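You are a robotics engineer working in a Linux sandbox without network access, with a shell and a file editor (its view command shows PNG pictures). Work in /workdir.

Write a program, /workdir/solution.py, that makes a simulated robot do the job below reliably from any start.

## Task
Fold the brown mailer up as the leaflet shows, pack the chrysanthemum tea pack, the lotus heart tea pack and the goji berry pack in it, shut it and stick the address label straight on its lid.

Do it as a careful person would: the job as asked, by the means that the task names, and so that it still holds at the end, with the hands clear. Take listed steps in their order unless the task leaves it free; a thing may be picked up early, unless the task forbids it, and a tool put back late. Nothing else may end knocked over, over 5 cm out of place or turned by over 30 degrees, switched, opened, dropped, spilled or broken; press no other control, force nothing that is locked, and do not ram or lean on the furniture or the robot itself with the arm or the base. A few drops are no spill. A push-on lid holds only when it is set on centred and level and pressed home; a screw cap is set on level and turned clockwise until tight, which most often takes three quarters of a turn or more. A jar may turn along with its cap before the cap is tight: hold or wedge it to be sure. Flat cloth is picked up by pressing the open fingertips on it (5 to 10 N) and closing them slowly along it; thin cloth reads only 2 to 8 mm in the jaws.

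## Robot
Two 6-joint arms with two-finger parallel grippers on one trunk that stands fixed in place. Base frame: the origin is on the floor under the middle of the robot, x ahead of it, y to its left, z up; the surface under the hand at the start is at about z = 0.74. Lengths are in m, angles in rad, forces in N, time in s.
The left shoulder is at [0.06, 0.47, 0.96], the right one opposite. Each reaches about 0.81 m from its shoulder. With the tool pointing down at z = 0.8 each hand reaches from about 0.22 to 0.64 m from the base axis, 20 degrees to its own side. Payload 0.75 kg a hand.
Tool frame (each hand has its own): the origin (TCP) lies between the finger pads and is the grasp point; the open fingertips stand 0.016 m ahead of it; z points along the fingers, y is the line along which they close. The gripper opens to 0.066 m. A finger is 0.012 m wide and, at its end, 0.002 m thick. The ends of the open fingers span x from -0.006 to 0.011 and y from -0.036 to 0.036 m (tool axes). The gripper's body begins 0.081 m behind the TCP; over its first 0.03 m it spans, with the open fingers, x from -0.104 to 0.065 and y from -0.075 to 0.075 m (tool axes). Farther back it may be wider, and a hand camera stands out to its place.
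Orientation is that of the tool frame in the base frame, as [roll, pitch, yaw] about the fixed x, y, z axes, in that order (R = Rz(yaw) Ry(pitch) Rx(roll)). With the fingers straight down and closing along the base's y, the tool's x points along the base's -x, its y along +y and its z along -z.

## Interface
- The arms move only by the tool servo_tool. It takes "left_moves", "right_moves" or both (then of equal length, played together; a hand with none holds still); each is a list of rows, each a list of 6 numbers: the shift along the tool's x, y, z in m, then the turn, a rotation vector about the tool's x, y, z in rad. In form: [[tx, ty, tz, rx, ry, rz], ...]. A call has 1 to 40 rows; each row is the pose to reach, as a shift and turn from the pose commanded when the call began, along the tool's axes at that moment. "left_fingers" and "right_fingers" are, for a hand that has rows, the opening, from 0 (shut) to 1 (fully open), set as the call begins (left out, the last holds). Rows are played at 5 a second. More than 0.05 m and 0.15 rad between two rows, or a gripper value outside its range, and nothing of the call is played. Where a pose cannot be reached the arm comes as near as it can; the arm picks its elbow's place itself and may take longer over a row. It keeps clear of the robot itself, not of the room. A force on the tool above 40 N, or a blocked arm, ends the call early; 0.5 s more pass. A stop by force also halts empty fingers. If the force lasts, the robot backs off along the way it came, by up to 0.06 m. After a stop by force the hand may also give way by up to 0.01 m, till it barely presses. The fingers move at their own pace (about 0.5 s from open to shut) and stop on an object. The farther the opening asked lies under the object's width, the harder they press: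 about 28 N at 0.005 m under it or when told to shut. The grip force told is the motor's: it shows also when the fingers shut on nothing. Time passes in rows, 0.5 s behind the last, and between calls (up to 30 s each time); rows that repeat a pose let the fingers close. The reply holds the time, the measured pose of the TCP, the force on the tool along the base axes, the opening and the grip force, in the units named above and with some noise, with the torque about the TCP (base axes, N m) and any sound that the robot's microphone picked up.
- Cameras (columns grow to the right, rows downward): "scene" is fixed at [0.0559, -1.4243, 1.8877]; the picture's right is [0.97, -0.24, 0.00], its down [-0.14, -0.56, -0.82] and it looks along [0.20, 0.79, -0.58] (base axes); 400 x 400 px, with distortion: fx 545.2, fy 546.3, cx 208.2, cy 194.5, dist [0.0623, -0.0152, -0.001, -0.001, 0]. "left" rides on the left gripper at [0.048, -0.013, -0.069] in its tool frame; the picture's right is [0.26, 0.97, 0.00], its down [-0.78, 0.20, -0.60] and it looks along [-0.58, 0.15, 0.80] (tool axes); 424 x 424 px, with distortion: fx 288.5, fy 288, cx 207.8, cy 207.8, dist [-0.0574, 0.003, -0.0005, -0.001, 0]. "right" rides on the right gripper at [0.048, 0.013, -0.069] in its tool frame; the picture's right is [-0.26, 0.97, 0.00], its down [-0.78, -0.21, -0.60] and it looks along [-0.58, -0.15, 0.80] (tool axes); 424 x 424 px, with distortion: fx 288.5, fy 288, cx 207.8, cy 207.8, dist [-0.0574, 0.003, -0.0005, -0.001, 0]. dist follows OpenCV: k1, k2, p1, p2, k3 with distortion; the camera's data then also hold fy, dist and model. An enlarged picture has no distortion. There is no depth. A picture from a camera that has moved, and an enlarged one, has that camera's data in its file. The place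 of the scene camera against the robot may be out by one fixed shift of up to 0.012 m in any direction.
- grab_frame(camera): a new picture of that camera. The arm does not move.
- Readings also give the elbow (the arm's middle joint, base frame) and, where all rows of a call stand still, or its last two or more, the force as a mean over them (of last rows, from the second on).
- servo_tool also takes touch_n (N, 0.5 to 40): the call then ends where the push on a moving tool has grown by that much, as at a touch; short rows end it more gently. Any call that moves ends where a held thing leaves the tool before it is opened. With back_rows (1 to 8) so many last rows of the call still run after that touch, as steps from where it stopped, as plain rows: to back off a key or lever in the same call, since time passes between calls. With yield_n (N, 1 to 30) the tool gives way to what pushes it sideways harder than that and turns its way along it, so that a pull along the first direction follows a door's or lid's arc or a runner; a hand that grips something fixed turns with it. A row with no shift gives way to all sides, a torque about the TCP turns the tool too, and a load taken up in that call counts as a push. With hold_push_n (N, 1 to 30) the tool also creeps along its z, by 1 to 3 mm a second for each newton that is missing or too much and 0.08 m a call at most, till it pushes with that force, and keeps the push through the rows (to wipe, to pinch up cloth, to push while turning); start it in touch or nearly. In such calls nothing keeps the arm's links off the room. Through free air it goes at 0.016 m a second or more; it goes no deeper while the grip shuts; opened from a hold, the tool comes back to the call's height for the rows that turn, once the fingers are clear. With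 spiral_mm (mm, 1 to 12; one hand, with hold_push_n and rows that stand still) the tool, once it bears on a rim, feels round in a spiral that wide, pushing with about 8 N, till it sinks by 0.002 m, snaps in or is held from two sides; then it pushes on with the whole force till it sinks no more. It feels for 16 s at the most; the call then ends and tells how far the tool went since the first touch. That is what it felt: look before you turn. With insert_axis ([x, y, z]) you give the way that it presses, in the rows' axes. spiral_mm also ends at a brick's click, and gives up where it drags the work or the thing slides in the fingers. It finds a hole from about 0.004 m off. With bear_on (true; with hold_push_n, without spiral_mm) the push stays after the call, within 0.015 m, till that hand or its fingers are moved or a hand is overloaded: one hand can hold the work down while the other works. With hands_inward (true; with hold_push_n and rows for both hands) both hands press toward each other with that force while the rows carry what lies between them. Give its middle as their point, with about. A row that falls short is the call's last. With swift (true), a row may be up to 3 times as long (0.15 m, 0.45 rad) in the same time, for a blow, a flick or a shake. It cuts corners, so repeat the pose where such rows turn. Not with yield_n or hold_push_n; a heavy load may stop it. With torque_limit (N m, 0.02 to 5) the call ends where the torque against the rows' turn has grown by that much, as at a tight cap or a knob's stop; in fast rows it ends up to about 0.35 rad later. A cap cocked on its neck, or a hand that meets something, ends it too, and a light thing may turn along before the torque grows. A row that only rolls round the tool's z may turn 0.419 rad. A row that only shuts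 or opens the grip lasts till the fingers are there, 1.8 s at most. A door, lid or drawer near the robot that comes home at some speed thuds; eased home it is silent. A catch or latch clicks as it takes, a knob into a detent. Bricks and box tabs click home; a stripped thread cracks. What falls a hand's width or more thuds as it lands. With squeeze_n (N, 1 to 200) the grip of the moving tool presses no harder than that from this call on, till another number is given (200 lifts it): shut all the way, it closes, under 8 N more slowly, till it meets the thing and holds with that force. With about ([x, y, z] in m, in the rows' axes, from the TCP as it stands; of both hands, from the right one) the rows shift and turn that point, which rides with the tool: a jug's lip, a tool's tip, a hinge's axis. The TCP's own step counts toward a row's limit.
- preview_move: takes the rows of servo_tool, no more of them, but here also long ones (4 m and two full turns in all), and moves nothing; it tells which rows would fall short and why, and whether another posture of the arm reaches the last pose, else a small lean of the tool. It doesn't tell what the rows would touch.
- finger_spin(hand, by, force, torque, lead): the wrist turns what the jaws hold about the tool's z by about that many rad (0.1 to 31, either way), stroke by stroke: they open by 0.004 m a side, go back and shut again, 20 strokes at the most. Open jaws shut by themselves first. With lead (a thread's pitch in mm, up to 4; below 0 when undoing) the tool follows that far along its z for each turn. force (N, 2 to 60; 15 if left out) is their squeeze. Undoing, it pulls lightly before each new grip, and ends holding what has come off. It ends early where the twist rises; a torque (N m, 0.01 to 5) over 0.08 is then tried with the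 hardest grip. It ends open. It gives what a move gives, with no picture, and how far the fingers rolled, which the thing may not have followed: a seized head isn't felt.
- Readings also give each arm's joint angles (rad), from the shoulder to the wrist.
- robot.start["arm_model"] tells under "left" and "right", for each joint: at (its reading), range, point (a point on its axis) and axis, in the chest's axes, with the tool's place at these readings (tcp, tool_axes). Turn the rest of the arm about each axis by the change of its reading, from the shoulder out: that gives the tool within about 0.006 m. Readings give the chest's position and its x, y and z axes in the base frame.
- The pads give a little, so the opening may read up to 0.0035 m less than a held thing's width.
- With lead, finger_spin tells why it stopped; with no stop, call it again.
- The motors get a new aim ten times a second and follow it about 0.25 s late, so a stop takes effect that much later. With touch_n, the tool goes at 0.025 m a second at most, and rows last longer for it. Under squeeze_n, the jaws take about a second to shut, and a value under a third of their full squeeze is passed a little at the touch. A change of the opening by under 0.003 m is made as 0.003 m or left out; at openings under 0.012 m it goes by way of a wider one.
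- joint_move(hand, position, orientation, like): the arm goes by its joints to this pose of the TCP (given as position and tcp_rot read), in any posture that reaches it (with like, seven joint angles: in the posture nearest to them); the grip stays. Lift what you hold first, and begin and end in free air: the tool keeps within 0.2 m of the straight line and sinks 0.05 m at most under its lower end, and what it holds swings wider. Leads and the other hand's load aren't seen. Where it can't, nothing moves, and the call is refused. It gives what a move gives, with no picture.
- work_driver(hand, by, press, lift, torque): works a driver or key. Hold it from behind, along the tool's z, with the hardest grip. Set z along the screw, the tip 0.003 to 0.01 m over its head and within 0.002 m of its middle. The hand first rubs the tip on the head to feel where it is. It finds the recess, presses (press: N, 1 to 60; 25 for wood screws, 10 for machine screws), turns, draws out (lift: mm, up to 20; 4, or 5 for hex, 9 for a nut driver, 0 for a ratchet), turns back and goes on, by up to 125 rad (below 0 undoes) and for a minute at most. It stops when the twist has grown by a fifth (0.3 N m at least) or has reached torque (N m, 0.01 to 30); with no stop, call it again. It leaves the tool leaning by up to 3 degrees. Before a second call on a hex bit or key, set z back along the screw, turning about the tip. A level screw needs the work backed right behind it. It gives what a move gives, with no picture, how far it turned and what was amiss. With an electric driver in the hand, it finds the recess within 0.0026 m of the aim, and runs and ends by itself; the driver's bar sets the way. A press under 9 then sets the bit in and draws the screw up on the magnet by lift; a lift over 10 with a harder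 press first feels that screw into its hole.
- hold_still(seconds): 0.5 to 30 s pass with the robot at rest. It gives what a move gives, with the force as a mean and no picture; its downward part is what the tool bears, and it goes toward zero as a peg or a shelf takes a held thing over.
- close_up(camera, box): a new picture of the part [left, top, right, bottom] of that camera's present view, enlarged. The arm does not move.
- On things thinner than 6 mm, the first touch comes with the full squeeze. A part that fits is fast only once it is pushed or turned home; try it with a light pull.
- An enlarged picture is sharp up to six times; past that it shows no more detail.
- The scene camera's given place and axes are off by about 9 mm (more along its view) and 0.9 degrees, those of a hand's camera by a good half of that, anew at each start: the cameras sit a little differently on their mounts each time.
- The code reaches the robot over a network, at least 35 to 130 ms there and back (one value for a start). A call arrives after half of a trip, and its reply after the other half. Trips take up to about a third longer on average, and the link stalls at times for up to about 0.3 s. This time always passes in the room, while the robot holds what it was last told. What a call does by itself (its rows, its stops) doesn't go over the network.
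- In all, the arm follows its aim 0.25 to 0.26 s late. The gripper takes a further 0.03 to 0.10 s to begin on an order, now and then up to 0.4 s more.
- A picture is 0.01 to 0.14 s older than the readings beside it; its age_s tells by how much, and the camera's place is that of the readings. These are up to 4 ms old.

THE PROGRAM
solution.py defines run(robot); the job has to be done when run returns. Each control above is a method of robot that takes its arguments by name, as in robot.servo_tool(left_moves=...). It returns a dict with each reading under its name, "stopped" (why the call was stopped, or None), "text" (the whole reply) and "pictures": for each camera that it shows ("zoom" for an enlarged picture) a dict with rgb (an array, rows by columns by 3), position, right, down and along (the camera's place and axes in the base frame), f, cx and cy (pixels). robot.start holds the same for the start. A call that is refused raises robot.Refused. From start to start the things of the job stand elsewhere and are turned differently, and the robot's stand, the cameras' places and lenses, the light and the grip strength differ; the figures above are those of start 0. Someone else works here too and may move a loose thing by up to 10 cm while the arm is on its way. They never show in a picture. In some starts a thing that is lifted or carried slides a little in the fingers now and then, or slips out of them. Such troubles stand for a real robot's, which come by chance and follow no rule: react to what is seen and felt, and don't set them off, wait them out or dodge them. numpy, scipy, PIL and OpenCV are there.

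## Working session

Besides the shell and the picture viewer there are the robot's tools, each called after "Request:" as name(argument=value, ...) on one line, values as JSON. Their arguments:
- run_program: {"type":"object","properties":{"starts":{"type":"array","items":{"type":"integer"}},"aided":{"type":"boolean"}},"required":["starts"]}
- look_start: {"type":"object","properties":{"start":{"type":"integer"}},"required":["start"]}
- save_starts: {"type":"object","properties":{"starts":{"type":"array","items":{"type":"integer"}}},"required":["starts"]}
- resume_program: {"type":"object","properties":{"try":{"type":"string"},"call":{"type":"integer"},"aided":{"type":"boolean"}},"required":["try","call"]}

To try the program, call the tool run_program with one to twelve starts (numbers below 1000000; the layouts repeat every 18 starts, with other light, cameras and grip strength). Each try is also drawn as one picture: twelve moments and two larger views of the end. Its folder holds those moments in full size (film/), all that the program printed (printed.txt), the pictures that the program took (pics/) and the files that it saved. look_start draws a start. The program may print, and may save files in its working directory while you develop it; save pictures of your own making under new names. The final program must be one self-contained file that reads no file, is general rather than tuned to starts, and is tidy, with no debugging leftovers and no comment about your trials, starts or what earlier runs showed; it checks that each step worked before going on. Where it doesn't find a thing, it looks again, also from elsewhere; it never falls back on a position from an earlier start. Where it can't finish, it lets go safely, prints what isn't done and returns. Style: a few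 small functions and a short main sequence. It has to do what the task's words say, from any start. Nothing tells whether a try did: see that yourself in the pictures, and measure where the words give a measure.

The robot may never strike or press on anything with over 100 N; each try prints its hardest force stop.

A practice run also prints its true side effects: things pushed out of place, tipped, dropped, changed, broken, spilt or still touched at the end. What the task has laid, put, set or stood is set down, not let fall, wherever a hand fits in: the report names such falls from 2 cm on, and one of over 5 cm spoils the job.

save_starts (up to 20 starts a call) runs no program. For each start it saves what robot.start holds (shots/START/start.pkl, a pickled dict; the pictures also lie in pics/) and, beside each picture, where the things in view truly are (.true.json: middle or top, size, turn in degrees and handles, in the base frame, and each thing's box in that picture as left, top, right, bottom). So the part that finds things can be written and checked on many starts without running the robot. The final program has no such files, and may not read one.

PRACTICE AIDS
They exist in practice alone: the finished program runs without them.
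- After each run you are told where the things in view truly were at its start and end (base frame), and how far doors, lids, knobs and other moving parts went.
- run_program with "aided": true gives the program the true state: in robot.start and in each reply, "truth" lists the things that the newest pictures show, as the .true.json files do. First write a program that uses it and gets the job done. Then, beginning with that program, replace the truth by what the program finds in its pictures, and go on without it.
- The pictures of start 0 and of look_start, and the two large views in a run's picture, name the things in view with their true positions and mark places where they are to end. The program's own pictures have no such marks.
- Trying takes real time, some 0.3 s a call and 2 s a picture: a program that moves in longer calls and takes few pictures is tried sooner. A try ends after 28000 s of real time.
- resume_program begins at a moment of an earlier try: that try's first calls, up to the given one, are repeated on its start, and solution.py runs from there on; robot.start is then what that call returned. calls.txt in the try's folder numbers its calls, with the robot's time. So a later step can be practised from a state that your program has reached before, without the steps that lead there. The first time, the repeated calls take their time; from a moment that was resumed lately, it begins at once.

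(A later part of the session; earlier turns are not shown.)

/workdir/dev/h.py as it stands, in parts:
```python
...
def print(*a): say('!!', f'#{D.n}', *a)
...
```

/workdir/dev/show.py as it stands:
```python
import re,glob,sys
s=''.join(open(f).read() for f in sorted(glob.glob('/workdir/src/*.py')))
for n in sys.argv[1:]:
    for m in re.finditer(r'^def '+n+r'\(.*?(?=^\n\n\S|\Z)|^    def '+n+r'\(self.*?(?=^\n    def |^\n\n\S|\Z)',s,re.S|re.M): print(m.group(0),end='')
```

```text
truly, at the start (base frame, m): brown mailer middle [0.298, -0.014, 0.741], turned -102.0 degrees; chrysanthemum tea pack middle [0.44, 0.478, 0.756], turned -162.0 degrees; brown mailer inside top [0.302, -0.015, 0.743], turned -102.0 degrees; lotus heart tea pack middle [0.463, 0.393, 0.756], turned -169.0 degrees; goji berry pack middle [0.486, 0.308, 0.756], turned -163.0 degrees; address label middle [0.322, -0.411, 0.815], turned -72.0 degrees; tea board middle [0.463, 0.393, 0.744], turned -165.0 degrees; brown mailer left inner wall middle [0.341, 0.184, 0.742], turned to -0.0 degrees (shut 90.0, open 0.0); brown mailer left wall top middle [0.334, 0.149, 0.742], turned to -0.0 degrees (shut 90.0, open 0.0); brown mailer front wall middle [0.209, 0.006, 0.741], turned to 0.0 degrees (shut 90.0, open 0.0); brown mailer back wall middle [0.388, -0.033, 0.741], turned to -0.0 degrees (shut 90.0, open 0.0); brown mailer right outer wall middle [0.27, -0.142, 0.741], turned to 0.0 degrees (shut 90.0, open 0.0); brown mailer right front ear middle [0.184, -0.113, 0.741], turned to -0.0 degrees (shut 90.0, open 0.0); brown mailer right back ear middle [0.36, -0.151, 0.741], turned to 0.0 degrees (shut 90.0, open 0.0); brown mailer left outer wall middle [0.326, 0.114, 0.741], turned to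 0.0 degrees (shut 90.0, open 0.0); brown mailer right wall top middle [0.262, -0.177, 0.741], turned to -0.0 degrees (shut 90.0, open 0.0)
truly, at the end (base frame, m): address label middle [0.319, -0.015, 0.806], turned -85.0 degrees; brown mailer left wall top middle [0.308, 0.1, 0.806], turned to 91.2 degrees (shut 90.0, open 0.0); brown mailer right wall top middle [0.323, -0.09, 0.806], turned to 92.2 degrees (shut 90.0, open 0.0); brown mailer left outer wall middle [0.308, 0.103, 0.774], turned to 89.6 degrees (shut 90.0, open 0.0); brown mailer left lid wing middle [0.31, 0.091, 0.78], turned to 91.9 degrees (shut 90.0, open 0.0); brown mailer left inner wall middle [0.309, 0.096, 0.774], turned to 88.2 degrees (shut 90.0, open 0.0); brown mailer right lid wing middle [0.323, -0.081, 0.78], turned to 91.7 degrees (shut 90.0, open 0.0); brown mailer right outer wall middle [0.323, -0.094, 0.774], turned to 89.6 degrees (shut 90.0, open 0.0); brown mailer right inner wall middle [0.322, -0.086, 0.774], turned to 87.2 degrees (shut 90.0, open 0.0); brown mailer lid middle [0.316, 0.005, 0.804], turned to 91.4 degrees (shut 90.0, open 0.0); brown mailer front wall middle [0.256, 0.0, 0.774], turned to 89.4 degrees (shut 90.0, open 0.0); brown mailer back wall middle [0.374, 0.009, 0.774], turned to 90.9 degrees (shut 90.0, open 0.0); label feeder middle [0.359, -0.395, 0.777], turned -74.0 degrees; tea board middle [0.463, 0.393, 0.744], turned -165.0 degrees
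truly, parts that move: brown mailer left inner wall turns from 90 (shut) to 0 (open) degrees: -0 at the start, -0 to 109.6 on the way, 88.2 at the end; brown mailer left wall top turns from 90 (shut) to 0 (open) degrees: -0 at the start, -0.3 to 99.5 on the way, 91.2 at the end; brown mailer front wall turns from 90 (shut) to 0 (open) degrees: 0 at the start, 0 to 145 on the way, 89.4 at the end; brown mailer back wall turns from 90 (shut) to 0 (open) degrees: -0 at the start, -0 to 153.6 on the way, 90.9 at the end; brown mailer right outer wall turns from 90 (shut) to 0 (open) degrees: 0 at the start, 0 to 90.4 on the way, 89.6 at the end; brown mailer right front ear turns from 90 (shut) to 0 (open) degrees: -0 at the start, -23.6 to 158.1 on the way, 89.6 at the end; brown mailer right back ear turns from 90 (shut) to 0 (open) degrees: 0 at the start, -47.1 to 163.3 on the way, 89.5 at the end; brown mailer left outer wall turns from 90 (shut) to 0 (open) degrees: 0 at the start, -0.1 to 90.4 on the way, 89.6 at the end

start 321: the program ran to its end; ended at 1049 s after 619 calls; force stops 0; side effects: none; picture: runs/099_start321/film.png
truly, at the start (base frame, m): brown mailer middle [0.275, 0.037, 0.741], turned -66.0 degrees; chrysanthemum tea pack middle [0.334, 0.383, 0.756], turned -85.0 degrees; brown mailer inside top [0.278, 0.039, 0.743], turned -66.0 degrees; lotus heart tea pack middle [0.422, 0.386, 0.756], turned -92.0 degrees; goji berry pack middle [0.51, 0.389, 0.756], turned -86.0 degrees; address label middle [0.347, -0.357, 0.815], turned -56.0 degrees; brown mailer right back ear middle [0.406, -0.037, 0.741], turned to 0.0 degrees (shut 90.0, open 0.0); brown mailer right outer wall middle [0.328, -0.083, 0.741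], turned to 0.0 degrees (shut 90.0, open 0.0); brown mailer back wall middle [0.358, 0.075, 0.741], turned to -0.0 degrees (shut 90.0, open 0.0); brown mailer right wall top middle [0.343, -0.115, 0.741], turned to -0.0 degrees (shut 90.0, open 0.0); brown mailer right lid wing middle [0.486, 0.01, 0.741], turned to 0.0 degrees (shut 90.0, open 0.0); brown mailer right inner wall middle [0.357, -0.147, 0.741], turned to -0.0 degrees (shut 90.0, open 0.0); brown mailer right front ear middle [0.242, -0.11, 0.741], turned to -0.0 degrees (shut 90.0, open 0.0); brown mailer lid middle [0.44, 0.111, 0.741], turned to -0.0 degrees (shut 90.0, open 0.0); brown mailer front wall middle [0.191, 0.0, 0.741], turned to 0.0 degrees (shut 90.0, open 0.0); brown mailer left back ear middle [0.307, 0.185, 0.741], turned to 0.0 degrees (shut 90.0, open 0.0)
truly, at the end (base frame, m): address label middle [0.332, -0.024, 0.806], turned -89.0 degrees; brown mailer right wall top middle [0.328, -0.101, 0.806], turned to 92.2 degrees (shut 90.0, open 0.0); brown mailer left wall top middle [0.329, 0.089, 0.807], turned to 90.3 degrees (shut 90.0, open 0.0); brown mailer right lid wing middle [0.329, -0.093, 0.78], turned to 89.7 degrees (shut 90.0, open 0.0); brown mailer right outer wall middle [0.328, -0.104, 0.774], turned to 89.6 degrees (shut 90.0, open 0.0); brown mailer right inner wall middle [0.328, -0.097, 0.774], turned to 87.2 degrees (shut 90.0, open 0.0); brown mailer left lid wing middle [0.33, 0.081, 0.78], turned to 89.8 degrees (shut 90.0, open 0.0); brown mailer left outer wall middle [0.329, 0.093, 0.774], turned to 89.6 degrees (shut 90.0, open 0.0); brown mailer left inner wall middle [0.329, 0.085, 0.774], turned to 89.1 degrees (shut 90.0, open 0.0); brown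 mailer lid middle [0.329, -0.006, 0.804], turned to 91.4 degrees (shut 90.0, open 0.0); brown mailer front wall middle [0.269, -0.006, 0.774], turned to 89.3 degrees (shut 90.0, open 0.0); label feeder middle [0.379, -0.332, 0.777], turned -58.0 degrees; brown mailer back wall middle [0.387, -0.006, 0.774], turned to 90.9 degrees (shut 90.0, open 0.0); tea board middle [0.422, 0.386, 0.744], turned -88.0 degrees
truly, parts that move: brown mailer right back ear turns from 90 (shut) to 0 (open) degrees: 0 at the start, -49.8 to 164 on the way, 89.5 at the end; brown mailer right outer wall turns from 90 (shut) to 0 (open) degrees: 0 at the start, 0 to 90.4 on the way, 89.6 at the end; brown mailer back wall turns from 90 (shut) to 0 (open) degrees: -0 at the start, -0 to 155.2 on the way, 90.9 at the end; brown mailer right wall top turns from 90 (shut) to 0 (open) degrees: -0 at the start, -0.1 to 99.2 on the way, 92.2 at the end; brown mailer right lid wing turns from 90 (shut) to 0 (open) degrees: 0 at the start, -3.2 to 157.8 on the way, 89.7 at the end; brown mailer right inner wall turns from 90 (shut) to 0 (open) degrees: -0 at the start, -0 to 109 on the way, 87.2 at the end; brown mailer right front ear turns from 90 (shut) to 0 (open) degrees: -0 at the start, -27.9 to 153.3 on the way, 89.5 at the end; brown mailer lid turns from 90 (shut) to 0 (open) degrees: -0 at the start, -3 to 91.4 on the way, 91.4 at the end

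start 322: the program ran to its end; ended at 1095 s after 617 calls; force stops 0; side effects: none; picture: runs/099_start322/film.png
truly, at the start (base frame, m): brown mailer middle [0.361, -0.053, 0.741], turned -77.0 degrees; chrysanthemum tea pack middle [0.546, 0.426, 0.756], turned 130.0 degrees; brown mailer inside top [0.365, -0.052, 0.743], turned -77.0 degrees; lotus heart tea pack middle [0.475, 0.374, 0.756], turned 123.0 degrees; goji berry pack middle [0.405, 0.322, 0.756], turned 129.0 degrees; address label middle [0.404, -0.399, 0.815], turned -58.0 degrees; tea board middle [0.475, 0.374, 0.744], turned 127.0 degrees; brown mailer front wall middle [0.272, -0.073, 0.741], turned to 0.0 degrees (shut 90.0, open 0.0); brown mailer back wall middle [0.45, -0.033, 0.741], turned to -0.0 degrees (shut 90.0, open 0.0); brown mailer right outer wall middle [0.39, -0.181, 0.741], turned to 0.0 degrees (shut 90.0, open 0.0); brown mailer right front ear middle [0.3, -0.191, 0.741], turned to -0.0 degrees (shut 90.0, open 0.0); brown mailer left outer wall middle [0.332, 0.075, 0.741], turned to 0.0 degrees (shut 90.0, open 0.0); brown mailer right back ear middle [0.476, -0.151, 0.741], turned to 0.0 degrees (shut 90.0, open 0.0); brown mailer right wall top middle [0.398, -0.216, 0.741], turned to -0.0 degrees (shut 90.0, open 0.0); brown mailer left front ear middle [0.246, 0.045, 0.741], turned to -0.0 degrees (shut 90.0, open 0.0); brown mailer left back ear middle [0.422, 0.085, 0.741], turned to 0.0 degrees (shut 90.0, open 0.0)
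truly, at the end (base frame, m): address label middle [0.346, -0.023, 0.807], turned -89.0 degrees; brown mailer right wall top middle [0.331, -0.101, 0.806], turned to 92.1 degrees (shut 90.0, open 0.0); brown mailer left wall top middle [0.328, 0.089, 0.806], turned to 91.2 degrees (shut 90.0, open 0.0); brown mailer right lid wing middle [0.332, -0.093, 0.78], turned to 91.2 degrees (shut 90.0, open 0.0); brown mailer right outer wall middle [0.331, -0.105, 0.774], turned to 89.6 degrees (shut 90.0, open 0.0); brown mailer left lid wing middle [0.329, 0.081, 0.78], turned to 90.3 degrees (shut 90.0, open 0.0); brown mailer left outer wall middle [0.328, 0.092, 0.774], turned to 89.6 degrees (shut 90.0, open 0.0); brown mailer right inner wall middle [0.331, -0.098, 0.774], turned to 87.3 degrees (shut 90.0, open 0.0); brown mailer left inner wall middle [0.328, 0.085, 0.774], turned to 88.2 degrees (shut 90.0, open 0.0); brown mailer lid middle [0.33, -0.006, 0.804], turned to 91.4 degrees (shut 90.0, open 0.0); brown mailer front wall middle [0.27, -0.007, 0.774], turned to 89.4 degrees (shut 90.0, open 0.0); brown mailer back wall middle [0.388, -0.005, 0.774], turned to 91.0 degrees (shut 90.0, open 0.0); label feeder middle [0.435, -0.371, 0.777], turned -57.0 degrees; tea board middle [0.475, 0.374, 0.744], turned 127.0 degrees
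truly, parts that move: brown mailer front wall turns from 90 (shut) to 0 (open) degrees: 0 at the start, 0 to 147.2 on the way, 89.4 at the end; brown mailer back wall turns from 90 (shut) to 0 (open) degrees: -0 at the start, -0 to 156.6 on the way, 91 at the end; brown mailer right outer wall turns from 90 (shut) to 0 (open) degrees: 0 at the start, 0 to 90.4 on the way, 89.6 at the end; brown mailer right front ear turns from 90 (shut) to 0 (open) degrees: -0 at the start, -28 to 157.5 on the way, 89.5 at the end; brown mailer left outer wall turns from 90 (shut) to 0 (open) degrees: 0 at the start, -0.2 to 90.4 on the way, 89.6 at the end; brown mailer right back ear turns from 90 (shut) to 0 (open) degrees: 0 at the start, -56.5 to 164.2 on the way, 89.9 at the end; brown mailer right wall top turns from 90 (shut) to 0 (open) degrees: -0 at the start, -0.2 to 99.3 on the way, 92.1 at the end; brown mailer left front ear turns from 90 (shut) to 0 (open) degrees: -0 at the start, -28 to 153.9 on the way, 89.5 at the end

start 323: the program ran to its end; ended at 1079 s after 618 calls; force stops 0; side effects: none; picture: runs/099_start323/film.png
truly, at the start (base frame, m): brown mailer middle [0.364, 0.033, 0.741], turned -97.0 degrees; chrysanthemum tea pack middle [0.454, 0.529, 0.756], turned -151.0 degrees; brown mailer inside top [0.368, 0.033, 0.743], turned -97.0 degrees; lotus heart tea pack middle [0.492, 0.449, 0.756], turned -158.0 degrees; goji berry pack middle [0.53, 0.37, 0.756], turned -152.0 degrees; address label middle [0.414, -0.374, 0.815], turned -94.0 degrees; brown mailer left inner wall middle [0.388, 0.234, 0.742], turned to -0.0 degrees (shut 90.0, open 0.0); tea board middle [0.492, 0.449, 0.744], turned -154.0 degrees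; brown mailer left wall top middle [0.384, 0.199, 0.742], turned to -0.0 degrees (shut 90.0, open 0.0); brown mailer left outer wall middle [0.38, 0.163, 0.741], turned to 0.0 degrees (shut 90.0, open 0.0); brown mailer right front ear middle [0.26, -0.076, 0.741], turned to -0.0 degrees (shut 90.0, open 0.0); brown mailer left front ear middle [0.289, 0.164, 0.741], turned to -0.0 degrees (shut 90.0, open 0.0); brown mailer front wall middle [0.273, 0.044, 0.741], turned to 0.0 degrees (shut 90.0, open 0.0); brown mailer right outer wall middle [0.349, -0.097, 0.741], turned to 0.0 degrees (shut 90.0, open 0.0); brown mailer left back ear middle [0.468, 0.143, 0.741], turned to 0.0 degrees (shut 90.0, open 0.0); brown mailer right wall top middle [0.344, -0.132, 0.741], turned to -0.0 degrees (shut 90.0, open 0.0)
truly, at the end (base frame, m): address label middle [0.325, -0.005, 0.806], turned -87.0 degrees; brown mailer left wall top middle [0.322, 0.108, 0.806], turned to 91.1 degrees (shut 90.0, open 0.0); brown mailer right wall top middle [0.327, -0.083, 0.807], turned to 90.4 degrees (shut 90.0, open 0.0); brown mailer left outer wall middle [0.322, 0.111, 0.774], turned to 89.6 degrees (shut 90.0, open 0.0); brown mailer left lid wing middle [0.323, 0.099, 0.78], turned to 91.8 degrees (shut 90.0, open 0.0); brown mailer right lid wing middle [0.328, -0.074, 0.78], turned to 91.2 degrees (shut 90.0, open 0.0); brown mailer right outer wall middle [0.327, -0.086, 0.774], turned to 89.6 degrees (shut 90.0, open 0.0); brown mailer left inner wall middle [0.322, 0.104, 0.774], turned to 88.3 degrees (shut 90.0, open 0.0); brown mailer right inner wall middle [0.327, -0.079, 0.774], turned to 89.0 degrees (shut 90.0, open 0.0); brown mailer lid middle [0.325, 0.012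, 0.804], turned to 91.2 degrees (shut 90.0, open 0.0); brown mailer front wall middle [0.265, 0.011, 0.774], turned to 89.3 degrees (shut 90.0, open 0.0); brown mailer tuck flap middle [0.268, 0.011, 0.773], turned to 88.4 degrees (shut 90.0, open 0.0); brown mailer back wall middle [0.383, 0.014, 0.774], turned to 91.1 degrees (shut 90.0, open 0.0); label feeder middle [0.454, -0.371, 0.777], turned -96.0 degrees; tea board middle [0.492, 0.449, 0.744], turned -154.0 degrees
truly, parts that move: brown mailer left inner wall turns from 90 (shut) to 0 (open) degrees: -0 at the start, -0 to 108.9 on the way, 88.3 at the end; brown mailer left wall top turns from 90 (shut) to 0 (open) degrees: -0 at the start, -0.3 to 99.5 on the way, 91.1 at the end; brown mailer left outer wall turns from 90 (shut) to 0 (open) degrees: 0 at the start, -0.2 to 90.4 on the way, 89.6 at the end; brown mailer right front ear turns from 90 (shut) to 0 (open) degrees: -0 at the start, -26.5 to 152.7 on the way, 89.5 at the end; brown mailer left front ear turns from 90 (shut) to 0 (open) degrees: -0 at the start, -26.5 to 154.3 on the way, 89.5 at the end; brown mailer front wall turns from 90 (shut) to 0 (open) degrees: 0 at the start, 0 to 146 on the way, 89.3 at the end; brown mailer right outer wall turns from 90 (shut) to 0 (open) degrees: 0 at the start, 0 to 90.4 on the way, 89.6 at the end; brown mailer left back ear turns from 90 (shut) to 0 (open) degrees: 0 at the start, -46.9 to 157.2 on the way, 89.5 at the end
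```

```bash
cd /workdir && cat > /tmp/m.py <<'E'
import numpy as np
R={313:((.329,-.016,-85),(.318,.099),(.333,-.091),(.326,.004)),
314:((.33,-.031,-89),(.328,.083),(.33,-.108),(.329,-.012)),
315:((.317,.092,-89),(.314,.206),(.314,.016),(.314,.111)),
316:((.315,-.02,-88),(.308,.096),(.316,-.095),(.313,.001)),
317:((.327,-.017,-79),(.305,.093),(.34,-.094),(.323,0)),
318:((.321,-.033,-90),(.32,.082),(.321,-.108),(.321,-.013)),
319:((.318,-.013,-85),(.306,.102),(.322,-.088),(.315,.007)),
320:((.319,-.015,-85),(.308,.1),(.323,-.09),(.316,.005)),
321:((.332,-.024,-89),(.329,.089),(.328,-.101),(.329,-.006)),
322:((.346,-.023,-89),(.328,.089),(.331,-.101),(.33,-.006)),
323:((.325,-.005,-87),(.322,.108),(.327,-.083),(.325,.012))}
for s,(l,a,b,m) in R.items():
    d=np.array(b)-a; yaw=np.degrees(np.arctan2(d[1],d[0])); d/=np.linalg.norm(d); u=np.array([-d[1],d[0]]); o=np.array(l[:2])-m
    print(s, f'angle {l[2]-yaw:+.1f}  u {o@u*1000:+.0f}  v {-o@d*1000:+.0f}')
E
python3 /tmp/m.py; ls runs/099_start312 runs/099_start312/pics | head -80; tail -40 runs/099_start312/calls.txt | cut -c1-200
```

```text
313 angle +0.5  u +1  v -20
314 angle +0.4  u +1  v -19
315 angle +1.0  u +3  v -19
316 angle -0.4  u +1  v -21
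317 angle +0.4  u +1  v -17
318 angle -0.3  u -0  v -20
319 angle +0.2  u +1  v -20
320 angle +0.5  u +1  v -20
321 angle +1.3  u +3  v -18
322 angle +0.1  u +16  v -17
323 angle +1.5  u -0  v -17
runs/099_start312:
calls.txt
film
film.png
pics
printed.txt
solution.py

runs/099_start312/pics:
000_left.json
000_left.png
000_right.json
000_right.png
000_scene.json
000_scene.png
005_left.json
005_left.png
006_right.json
006_right.png
010_left.json
010_left.png
011_right.json
011_right.png
015_left.json
015_left.png
016_right.json
016_right.png
019_left.json
019_left.png
020_right.json
020_right.png
024_left.json
024_left.png
025_right.json
025_right.png
029_left.json
029_left.png
030_right.json
030_right.png
034_left.json
034_left.png
037_left.json
037_left.png
041_right.json
041_right.png
044_right.json
044_right.png
048_right.json
048_right.png
050_left.json
050_left.png
051_right.json
051_right.png
069_left.json
069_left.png
070_right.json
070_right.png
079_left.json
079_left.png
096_left.json
096_left.png
099_left.json
099_left.png
113_left.json
113_left.png
115_left.json
115_left.png
141_right.json
141_right.png
144_right.json
144_right.png
161_right.json
161_right.png
163_right.json
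163_right.png
168_left.json
168_left.png
169_right.json
169_right.png
184_left.json
319 531.7 s servo_tool
320 535.9 s servo_tool
321 538.1 s servo_tool
322 538.1 s grab_frame
323 540.5 s servo_tool
324 540.5 s grab_frame
325 545.8 s servo_tool
326 547.4 s servo_tool
327 550.0 s servo_tool
328 552.5 s hold_still
329 553.9 s servo_tool
330 555.7 s servo_tool
331 558.1 s servo_tool
332 559.3 s servo_tool
333 563.8 s hold_still
334 565.4 s servo_tool
335 569.6 s servo_tool
336 571.8 s servo_tool
337 571.9 s grab_frame
338 574.1 s servo_tool
339 574.1 s grab_frame
340 579.2 s servo_tool
341 580.8 s servo_tool
342 583.4 s servo_tool
343 586.0 s hold_still
344 587.4 s servo_tool
345 589.1 s servo_tool
346 591.5 s servo_tool
347 592.7 s servo_tool
348 597.3 s hold_still
349 598.9 s servo_tool
350 603.0 s servo_tool
351 605.2 s servo_tool
352 605.5 s grab_frame
353 607.6 s servo_tool
354 607.7 s grab_frame
355 609.6 s servo_tool
356 610.8 s servo_tool
357 612.0 s servo_tool
358 613.0 s servo_tool
```

View /workdir/runs/099_start312/film.png

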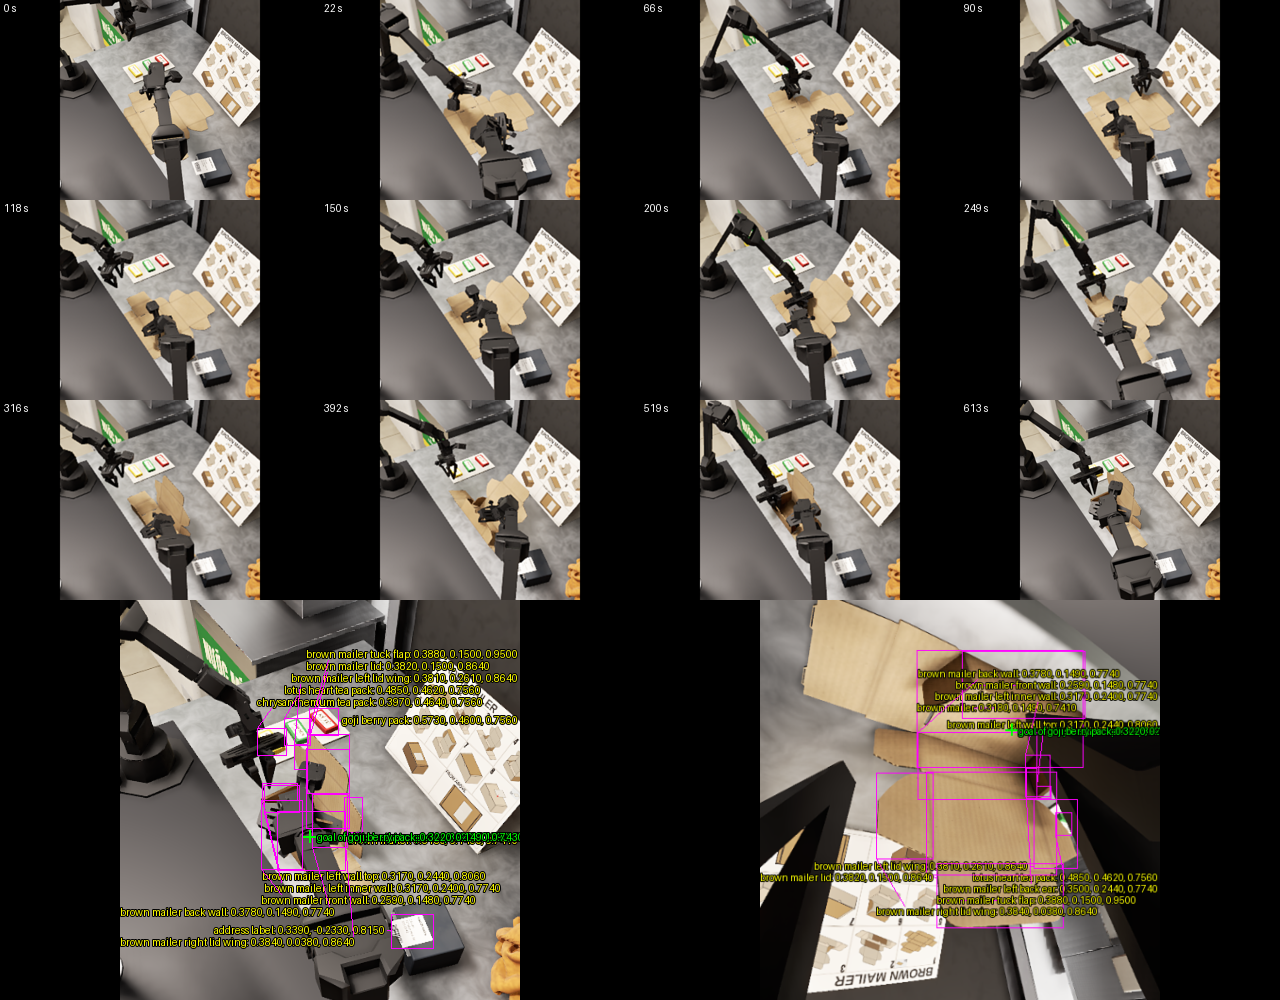

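View /workdir/runs/099_start322/film.png

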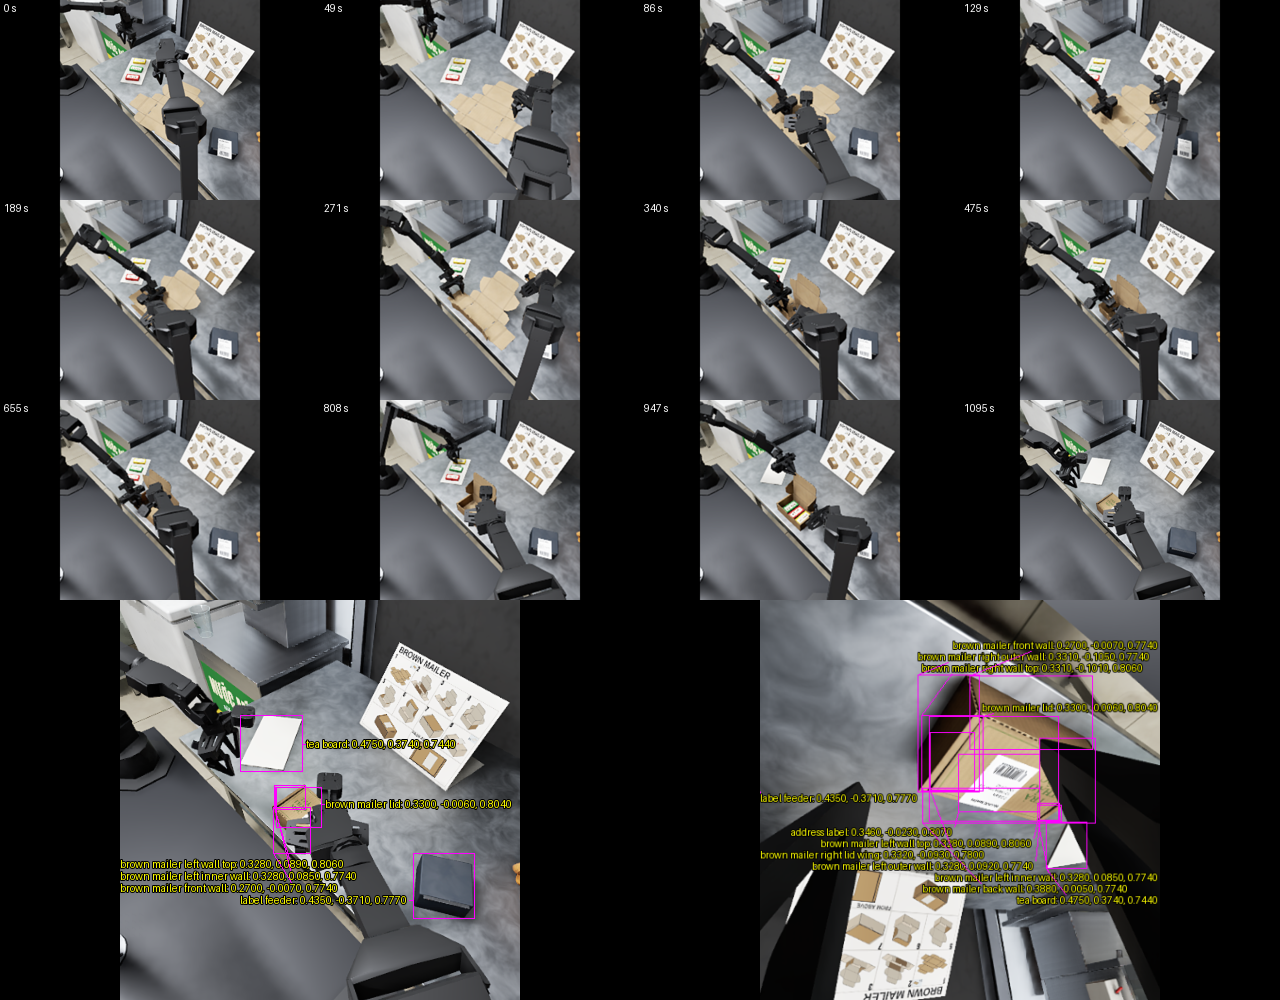

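```bash
cd /workdir && ls runs/099_start322/pics | grep png | tail -16; ls runs/099_start312/pics | grep png | tail -24; cat mont.py | head -30; python3 dev/show.py fold_side fold_ear achieve find_loose_label label_pattern
```

```text
570_right.png
577_left.png
588_left.png
590_left.png
606_left.png
607_right.png
609_left.png
610_right.png
613_right.png
616_right.png
619_right.png
632_left.png
635_left.png
641_left.png
671_left.png
672_right.png
215_right.png
217_left.png
218_right.png
234_left.png
235_right.png
243_left.png
257_left.png
260_left.png
275_left.png
277_left.png
289_left.png
291_left.png
302_left.png
304_left.png
327_left.png
329_left.png
348_right.png
351_right.png
365_right.png
367_right.png
381_right.png
383_right.png
397_right.png
399_right.png
import sys, numpy as np
from PIL import Image, ImageDraw
def mont(files,out,cols=3,size=400,label=True):
    rows=(len(files)+cols-1)//cols
    M=Image.new('RGB',(cols*size,rows*size))
    for i,f in enumerate(files):
        im=Image.open(f).convert('RGB'); w,h=im.size; s=size/max(w,h); im=im.resize((int(w*s),int(h*s)),Image.LANCZOS)
        if label: ImageDraw.Draw(im).text((3,3),f.split('/')[-1][:-4],fill=(255,0,0))
        M.paste(im,((i%cols)*size,(i//cols)*size))
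    M.save(out)
if __name__=='__main__':
    mont(sys.argv[4:],sys.argv[1],int(sys.argv[2]),int(sys.argv[3]))
def fold_side(box, arm):
    """Folds one side's ears in and rolls its double wall over them."""
    outer, top, inner = (f'{arm.name} {panel}' for panel in ('outer', 'top', 'inner'))

    def lift(_):
        clamp(box, arm.other)
        lift_side(box, arm)
        box.know({top: 3, inner: 3}, 5)

    def roll(_):
        set_back_wall(box, arm, 86, 91)
        clamp(box, arm.other)
        box.rig.clicks = 0
        wrap_side(box, arm)
        latch_side(box, arm)

    def locked():
        if box.rig.clicks:
            box.know({top: 82, inner: 98}, 0.3)
            return creases_within(box, {outer: ((50, 70, 90), 80, 100)}, arm)
        box.look(arm, guesses={outer: range(30, 91, 10), top: range(0, 76, 15), inner: range(10, 111, 20)})
        box.look(arm, guesses={'back': range(55, 100, 5)})

    fold_ears(box, arm)
    achieve(box, f'lift the {arm.name} side', lift, lambda: creases_within(box, {outer: (range(0, 75, 5), 24, 90), 'back': (range(55, 100, 5), 40, 110)}, arm))
    achieve(box, f'roll the {arm.name} side in', roll, locked)
    achieve(box, f'press the {arm.name} side home', lambda _: seat_side(box, arm), lambda: box.rig.clicks >= 2)
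    box.know({outer: 90, top: 92, inner: 87, f'{arm.name} front ear': 90, f'{arm.name} back ear': 90}, 0.3)
    box.know({'front': 90}, 0.5)
    box.know({'back': 89}, 2)
def achieve(box, what, action, check, tries=3):
    """Does the action, which is told how often it was done before, until the check passes."""
    for attempt in range(tries):
        try:
            action(attempt)
        except Trouble as trouble:
            print(f'{what}: {trouble}')
            back_off(box.rig)
        if check():
            return
    raise Trouble(f'could not {what}')
def find_loose_label(views, frame, reach):
    """The frame of the label, if it shows against the brown lid near this frame, or None."""
    label, contrast = search(views, blueness, (62, label_pattern), frame, reach, 24)
    return label if contrast > 0.28 else None
def label_pattern(u, v):
    return [2 * oblong(u, v, 42.5, 30) - oblong(u, v, 48.5, 36) - oblong(u, v, 37.5, 25)]
```

```bash
cd /workdir && P=runs/099_start312/pics; python3 mont.py /tmp/a.png 4 400 $P/327_left.png $P/329_left.png $P/348_right.png $P/351_right.png $P/365_right.png $P/367_right.png $P/381_right.png $P/383_right.png $P/397_right.png $P/399_right.png; P=runs/099_start322/pics; python3 mont.py /tmp/b.png 4 400 $P/609_left.png $P/610_right.png $P/613_right.png $P/616_right.png $P/619_right.png $P/632_left.png $P/635_left.png $P/641_left.png $P/671_left.png $P/672_right.png; python3 dev/show.py fold_ears creases_within clamp carry_box; grep -n "^def \|^class \|    def " src/e_fold.py src/c_track.py
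```

```text
def fold_ears(box, arm):
    def step(what, move, tops, limits):
        def action(attempt):
            clamp(box, arm.other)
            move(box, arm, tops[attempt])

        achieve(box, what, action, lambda: creases_within(box, limits, arm), len(tops))

    front, back = f'{arm.name} front ear', f'{arm.name} back ear'
    ear, wall = range(-30, 110, 5), range(55, 100, 5)
    step(f'fold the {front}', fold_front_ear, (152, 156, 160), {front: (ear, 72, 125)})
    box.know({front: box[front]}, 4)
    if box[f'{arm.other.name} outer'] < 45:
        set_back_wall(box, arm, 70, 86)
    step(f'fold the {back}', fold_back_ear, (158, 163, 168), {back: (ear, 68, 125), 'back': (wall, 40, 110)})
    box.know({back: box[back]}, 4)
def creases_within(box, limits, *arms):
    """Looks at the named creases and tells whether each lies within its limits. limits: name -> (guesses, low, high)."""
    box.look(*arms, guesses={name: guesses for name, (guesses, _, _) in limits.items()})
    return all(low <= box[name] <= high for name, (_, low, high) in limits.items())
def clamp(box, arm):
    """Takes the front wall between the jaws and presses the mailer down by it, unless the hand does so already."""
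    if not arm.push.any():
        lean = spot({'front': box['front']}, 'front', -124, 0)[0] + 59
        box.fly_in(arm, shifted(on_front_wall(box, arm, 110), lean / 1000 * U), 44)
        arm.go(shifted(on_front_wall(box, arm, 62), lean / 1000 * U), on_front_wall(box, arm, 35))
        arm.take_card()
        arm.go((arm.goal(), -4 * UP))
        arm.bear(15)
        box.know({'front': 90}, 3)
        box.look(arm.other)
def carry_box(box, arm, y):
    """Draws the mailer to this y with the hand that clamps its front wall, unless it lies near enough."""
    x = 0.33 - 0.06 * y

    def there():
        return norm(box.place[:2, 3] - [x, y]) < 0.015 and abs(yaw_of(box.place)) < 6

    def carry(_):
        clamp(box, arm)
        push, goal = arm.push, on_table(x, y)
        held = goal @ inv(box.place) @ arm.goal()
        arm.go(shifted(arm.goal(), 0.002 * UP), shifted(held, 0.002 * UP), (held, push), step=0.008)
        box.place = goal
        box.look(arm.other)

    if not there():
        achieve(box, 'draw the mailer into place', carry, there)
src/e_fold.py:6:def back_off(rig):
src/e_fold.py:19:def achieve(box, what, action, check, tries=3):
src/e_fold.py:32:def creases_within(box, limits, *arms):
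src/e_fold.py:38:def land_exactly(arm, goal):
src/e_fold.py:49:def hold_down(box, arm, place, lean_u, lean_v, azimuth, force, opening=0):
src/e_fold.py:53:    def goal():
src/e_fold.py:56:    def holds():
src/e_fold.py:78:def tipped_back(place, angle):
src/e_fold.py:83:def leave(box, arm):
src/e_fold.py:88:def slide(box, goal):
src/e_fold.py:93:    def tip(arm, place, z):
src/e_fold.py:108:def move_blank(box, x, y):
src/e_fold.py:110:    def there():
src/e_fold.py:122:def on_wing_edge(box, arm, angle, shift):
src/e_fold.py:128:def prise(box, arm, drift):
src/e_fold.py:138:    def finger(angle, shift=0):
src/e_fold.py:141:    def lifting(angle):
src/e_fold.py:163:def lift_lid(box, y):
src/e_fold.py:167:    def strokes(_):
src/e_fold.py:183:def overfold_front(box, arm, top):
src/e_fold.py:187:    def behind_edge(angle, depth, clear=0):
src/e_fold.py:190:    def on_face(angle, radius):
src/e_fold.py:193:    def normal(angle):
src/e_fold.py:204:def lift_front(box, arm, goal):
src/e_fold.py:208:    def on_lid(angle, z=3):
src/e_fold.py:211:    def jaws(place, tilt, slope, radius):
src/e_fold.py:234:def fold_front(box, arm, x, y):
src/e_fold.py:235:    def lift(_):
src/e_fold.py:242:    def lifted():
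src/e_fold.py:245:    def overfold(attempt):
src/e_fold.py:255:def overfold_back(box, arm, top):
src/e_fold.py:259:    def under_wing(depth, clear):
src/e_fold.py:263:    def behind(angle, radius, v, z, lean_u, lean_v):
src/e_fold.py:266:    def normal(angle):
src/e_fold.py:269:    def way_out(rest):
src/e_fold.py:289:def fold_back(box, arm, x, y):
src/e_fold.py:290:    def fold(attempt):
src/e_fold.py:302:def on_front_wall(box, arm, z):
src/e_fold.py:306:def clamp(box, arm):
src/e_fold.py:319:def unclamp(box, arm):
src/e_fold.py:325:def fold_front_ear(box, arm, top):
src/e_fold.py:329:    def finger(angle, length, height, z, y, lean_u):
src/e_fold.py:333:    def on_wall(height, opening):
src/e_fold.py:349:def fold_back_ear(box, arm, top):
src/e_fold.py:354:    def finger(angle, length, height):
src/e_fold.py:369:def set_back_wall(box, arm, low, high):
src/e_fold.py:373:    def jaws(angle, v=62):
src/e_fold.py:377:    def tip(attempt):
src/e_fold.py:392:def fold_ears(box, arm):
src/e_fold.py:393:    def step(what, move, tops, limits):
src/e_fold.py:394:        def action(attempt):
src/e_fold.py:410:def on_side_flap(outer, curl, radius, z):
src/e_fold.py:414:def lift_side(box, arm):
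src/e_fold.py:418:    def finger(place):
src/e_fold.py:421:    def tipped(angle):
src/e_fold.py:435:def wrap_side(box, arm):
src/e_fold.py:439:    def finger(place, opening=FULL_OPENING, lean_v=0.):
src/e_fold.py:459:def latch_side(box, arm):
src/e_fold.py:461:    def pinch(z):
src/e_fold.py:479:def seat_side(box, arm):
src/e_fold.py:486:def fold_side(box, arm):
src/e_fold.py:490:    def lift(_):
src/e_fold.py:495:    def roll(_):
src/e_fold.py:502:    def locked():
src/e_fold.py:518:def carry_box(box, arm, y):
src/e_fold.py:522:    def there():
src/e_fold.py:525:    def carry(_):
src/e_fold.py:539:def fold_wing(box, arm, top):
src/e_fold.py:543:    def finger(angle, length, z, opening=FULL_OPENING):
src/e_fold.py:557:def fold_wings(box):
src/e_fold.py:559:        def fold(attempt):
src/e_fold.py:569:def fold_tuck(box, arm, top):
src/e_fold.py:571:    def jaws(angle, v=62):
src/e_fold.py:585:def push_lid(box, arm):
src/e_fold.py:587:    def finger(angle, z):
src/e_fold.py:597:def tuck_in(box, arm):
src/e_fold.py:599:    def jaws(u, z):
src/e_fold.py:610:def shut(box):
src/e_fold.py:613:    def hold():
src/e_fold.py:616:    def fold(attempt):
src/e_fold.py:620:    def close(_):
src/e_fold.py:627:    def closed():
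src/c_track.py:5:def sample(picture, pixels):
src/c_track.py:10:def blur(picture, sigma):
src/c_track.py:14:def hand_parts(opening):
src/c_track.py:16:    def corners(*ranges):
src/c_track.py:26:class View:
src/c_track.py:29:    def __init__(self, arm):
src/c_track.py:45:    def project(self, points):
src/c_track.py:50:    def balanced(self):
src/c_track.py:54:    def prepare(self):
src/c_track.py:61:    def slopes(self, points, normals):
src/c_track.py:67:    def camera_slopes(self, points, slopes):
src/c_track.py:72:def learn_colours(arm, views):
src/c_track.py:85:def seen_edges(view, frames, angles):
src/c_track.py:114:def match_edges(view, base, angles, reach):
src/c_track.py:137:def rate_fit(views, base, angles, reach):
src/c_track.py:141:def refine_fit(views, base, angles, spread, camera_spread, reaches):
src/c_track.py:176:class Mailer:
src/c_track.py:179:    def __init__(self, rig, place):
src/c_track.py:183:    def __getitem__(self, name):
src/c_track.py:186:    def know(self, angles, play):
src/c_track.py:191:    def squared(self):
src/c_track.py:194:    def park(self, *arms):
src/c_track.py:199:    def fly_in(self, arm, goal, opening):
src/c_track.py:204:    def views(self, arms, second):
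src/c_track.py:213:    def fit(self, views, places, guesses):
src/c_track.py:215:        def refined(views, start, reaches):
src/c_track.py:234:    def sight(self, arm):
src/c_track.py:242:    def look(self, *arms, guesses={}):
src/c_track.py:259:    def looks_like(self, angles):
```

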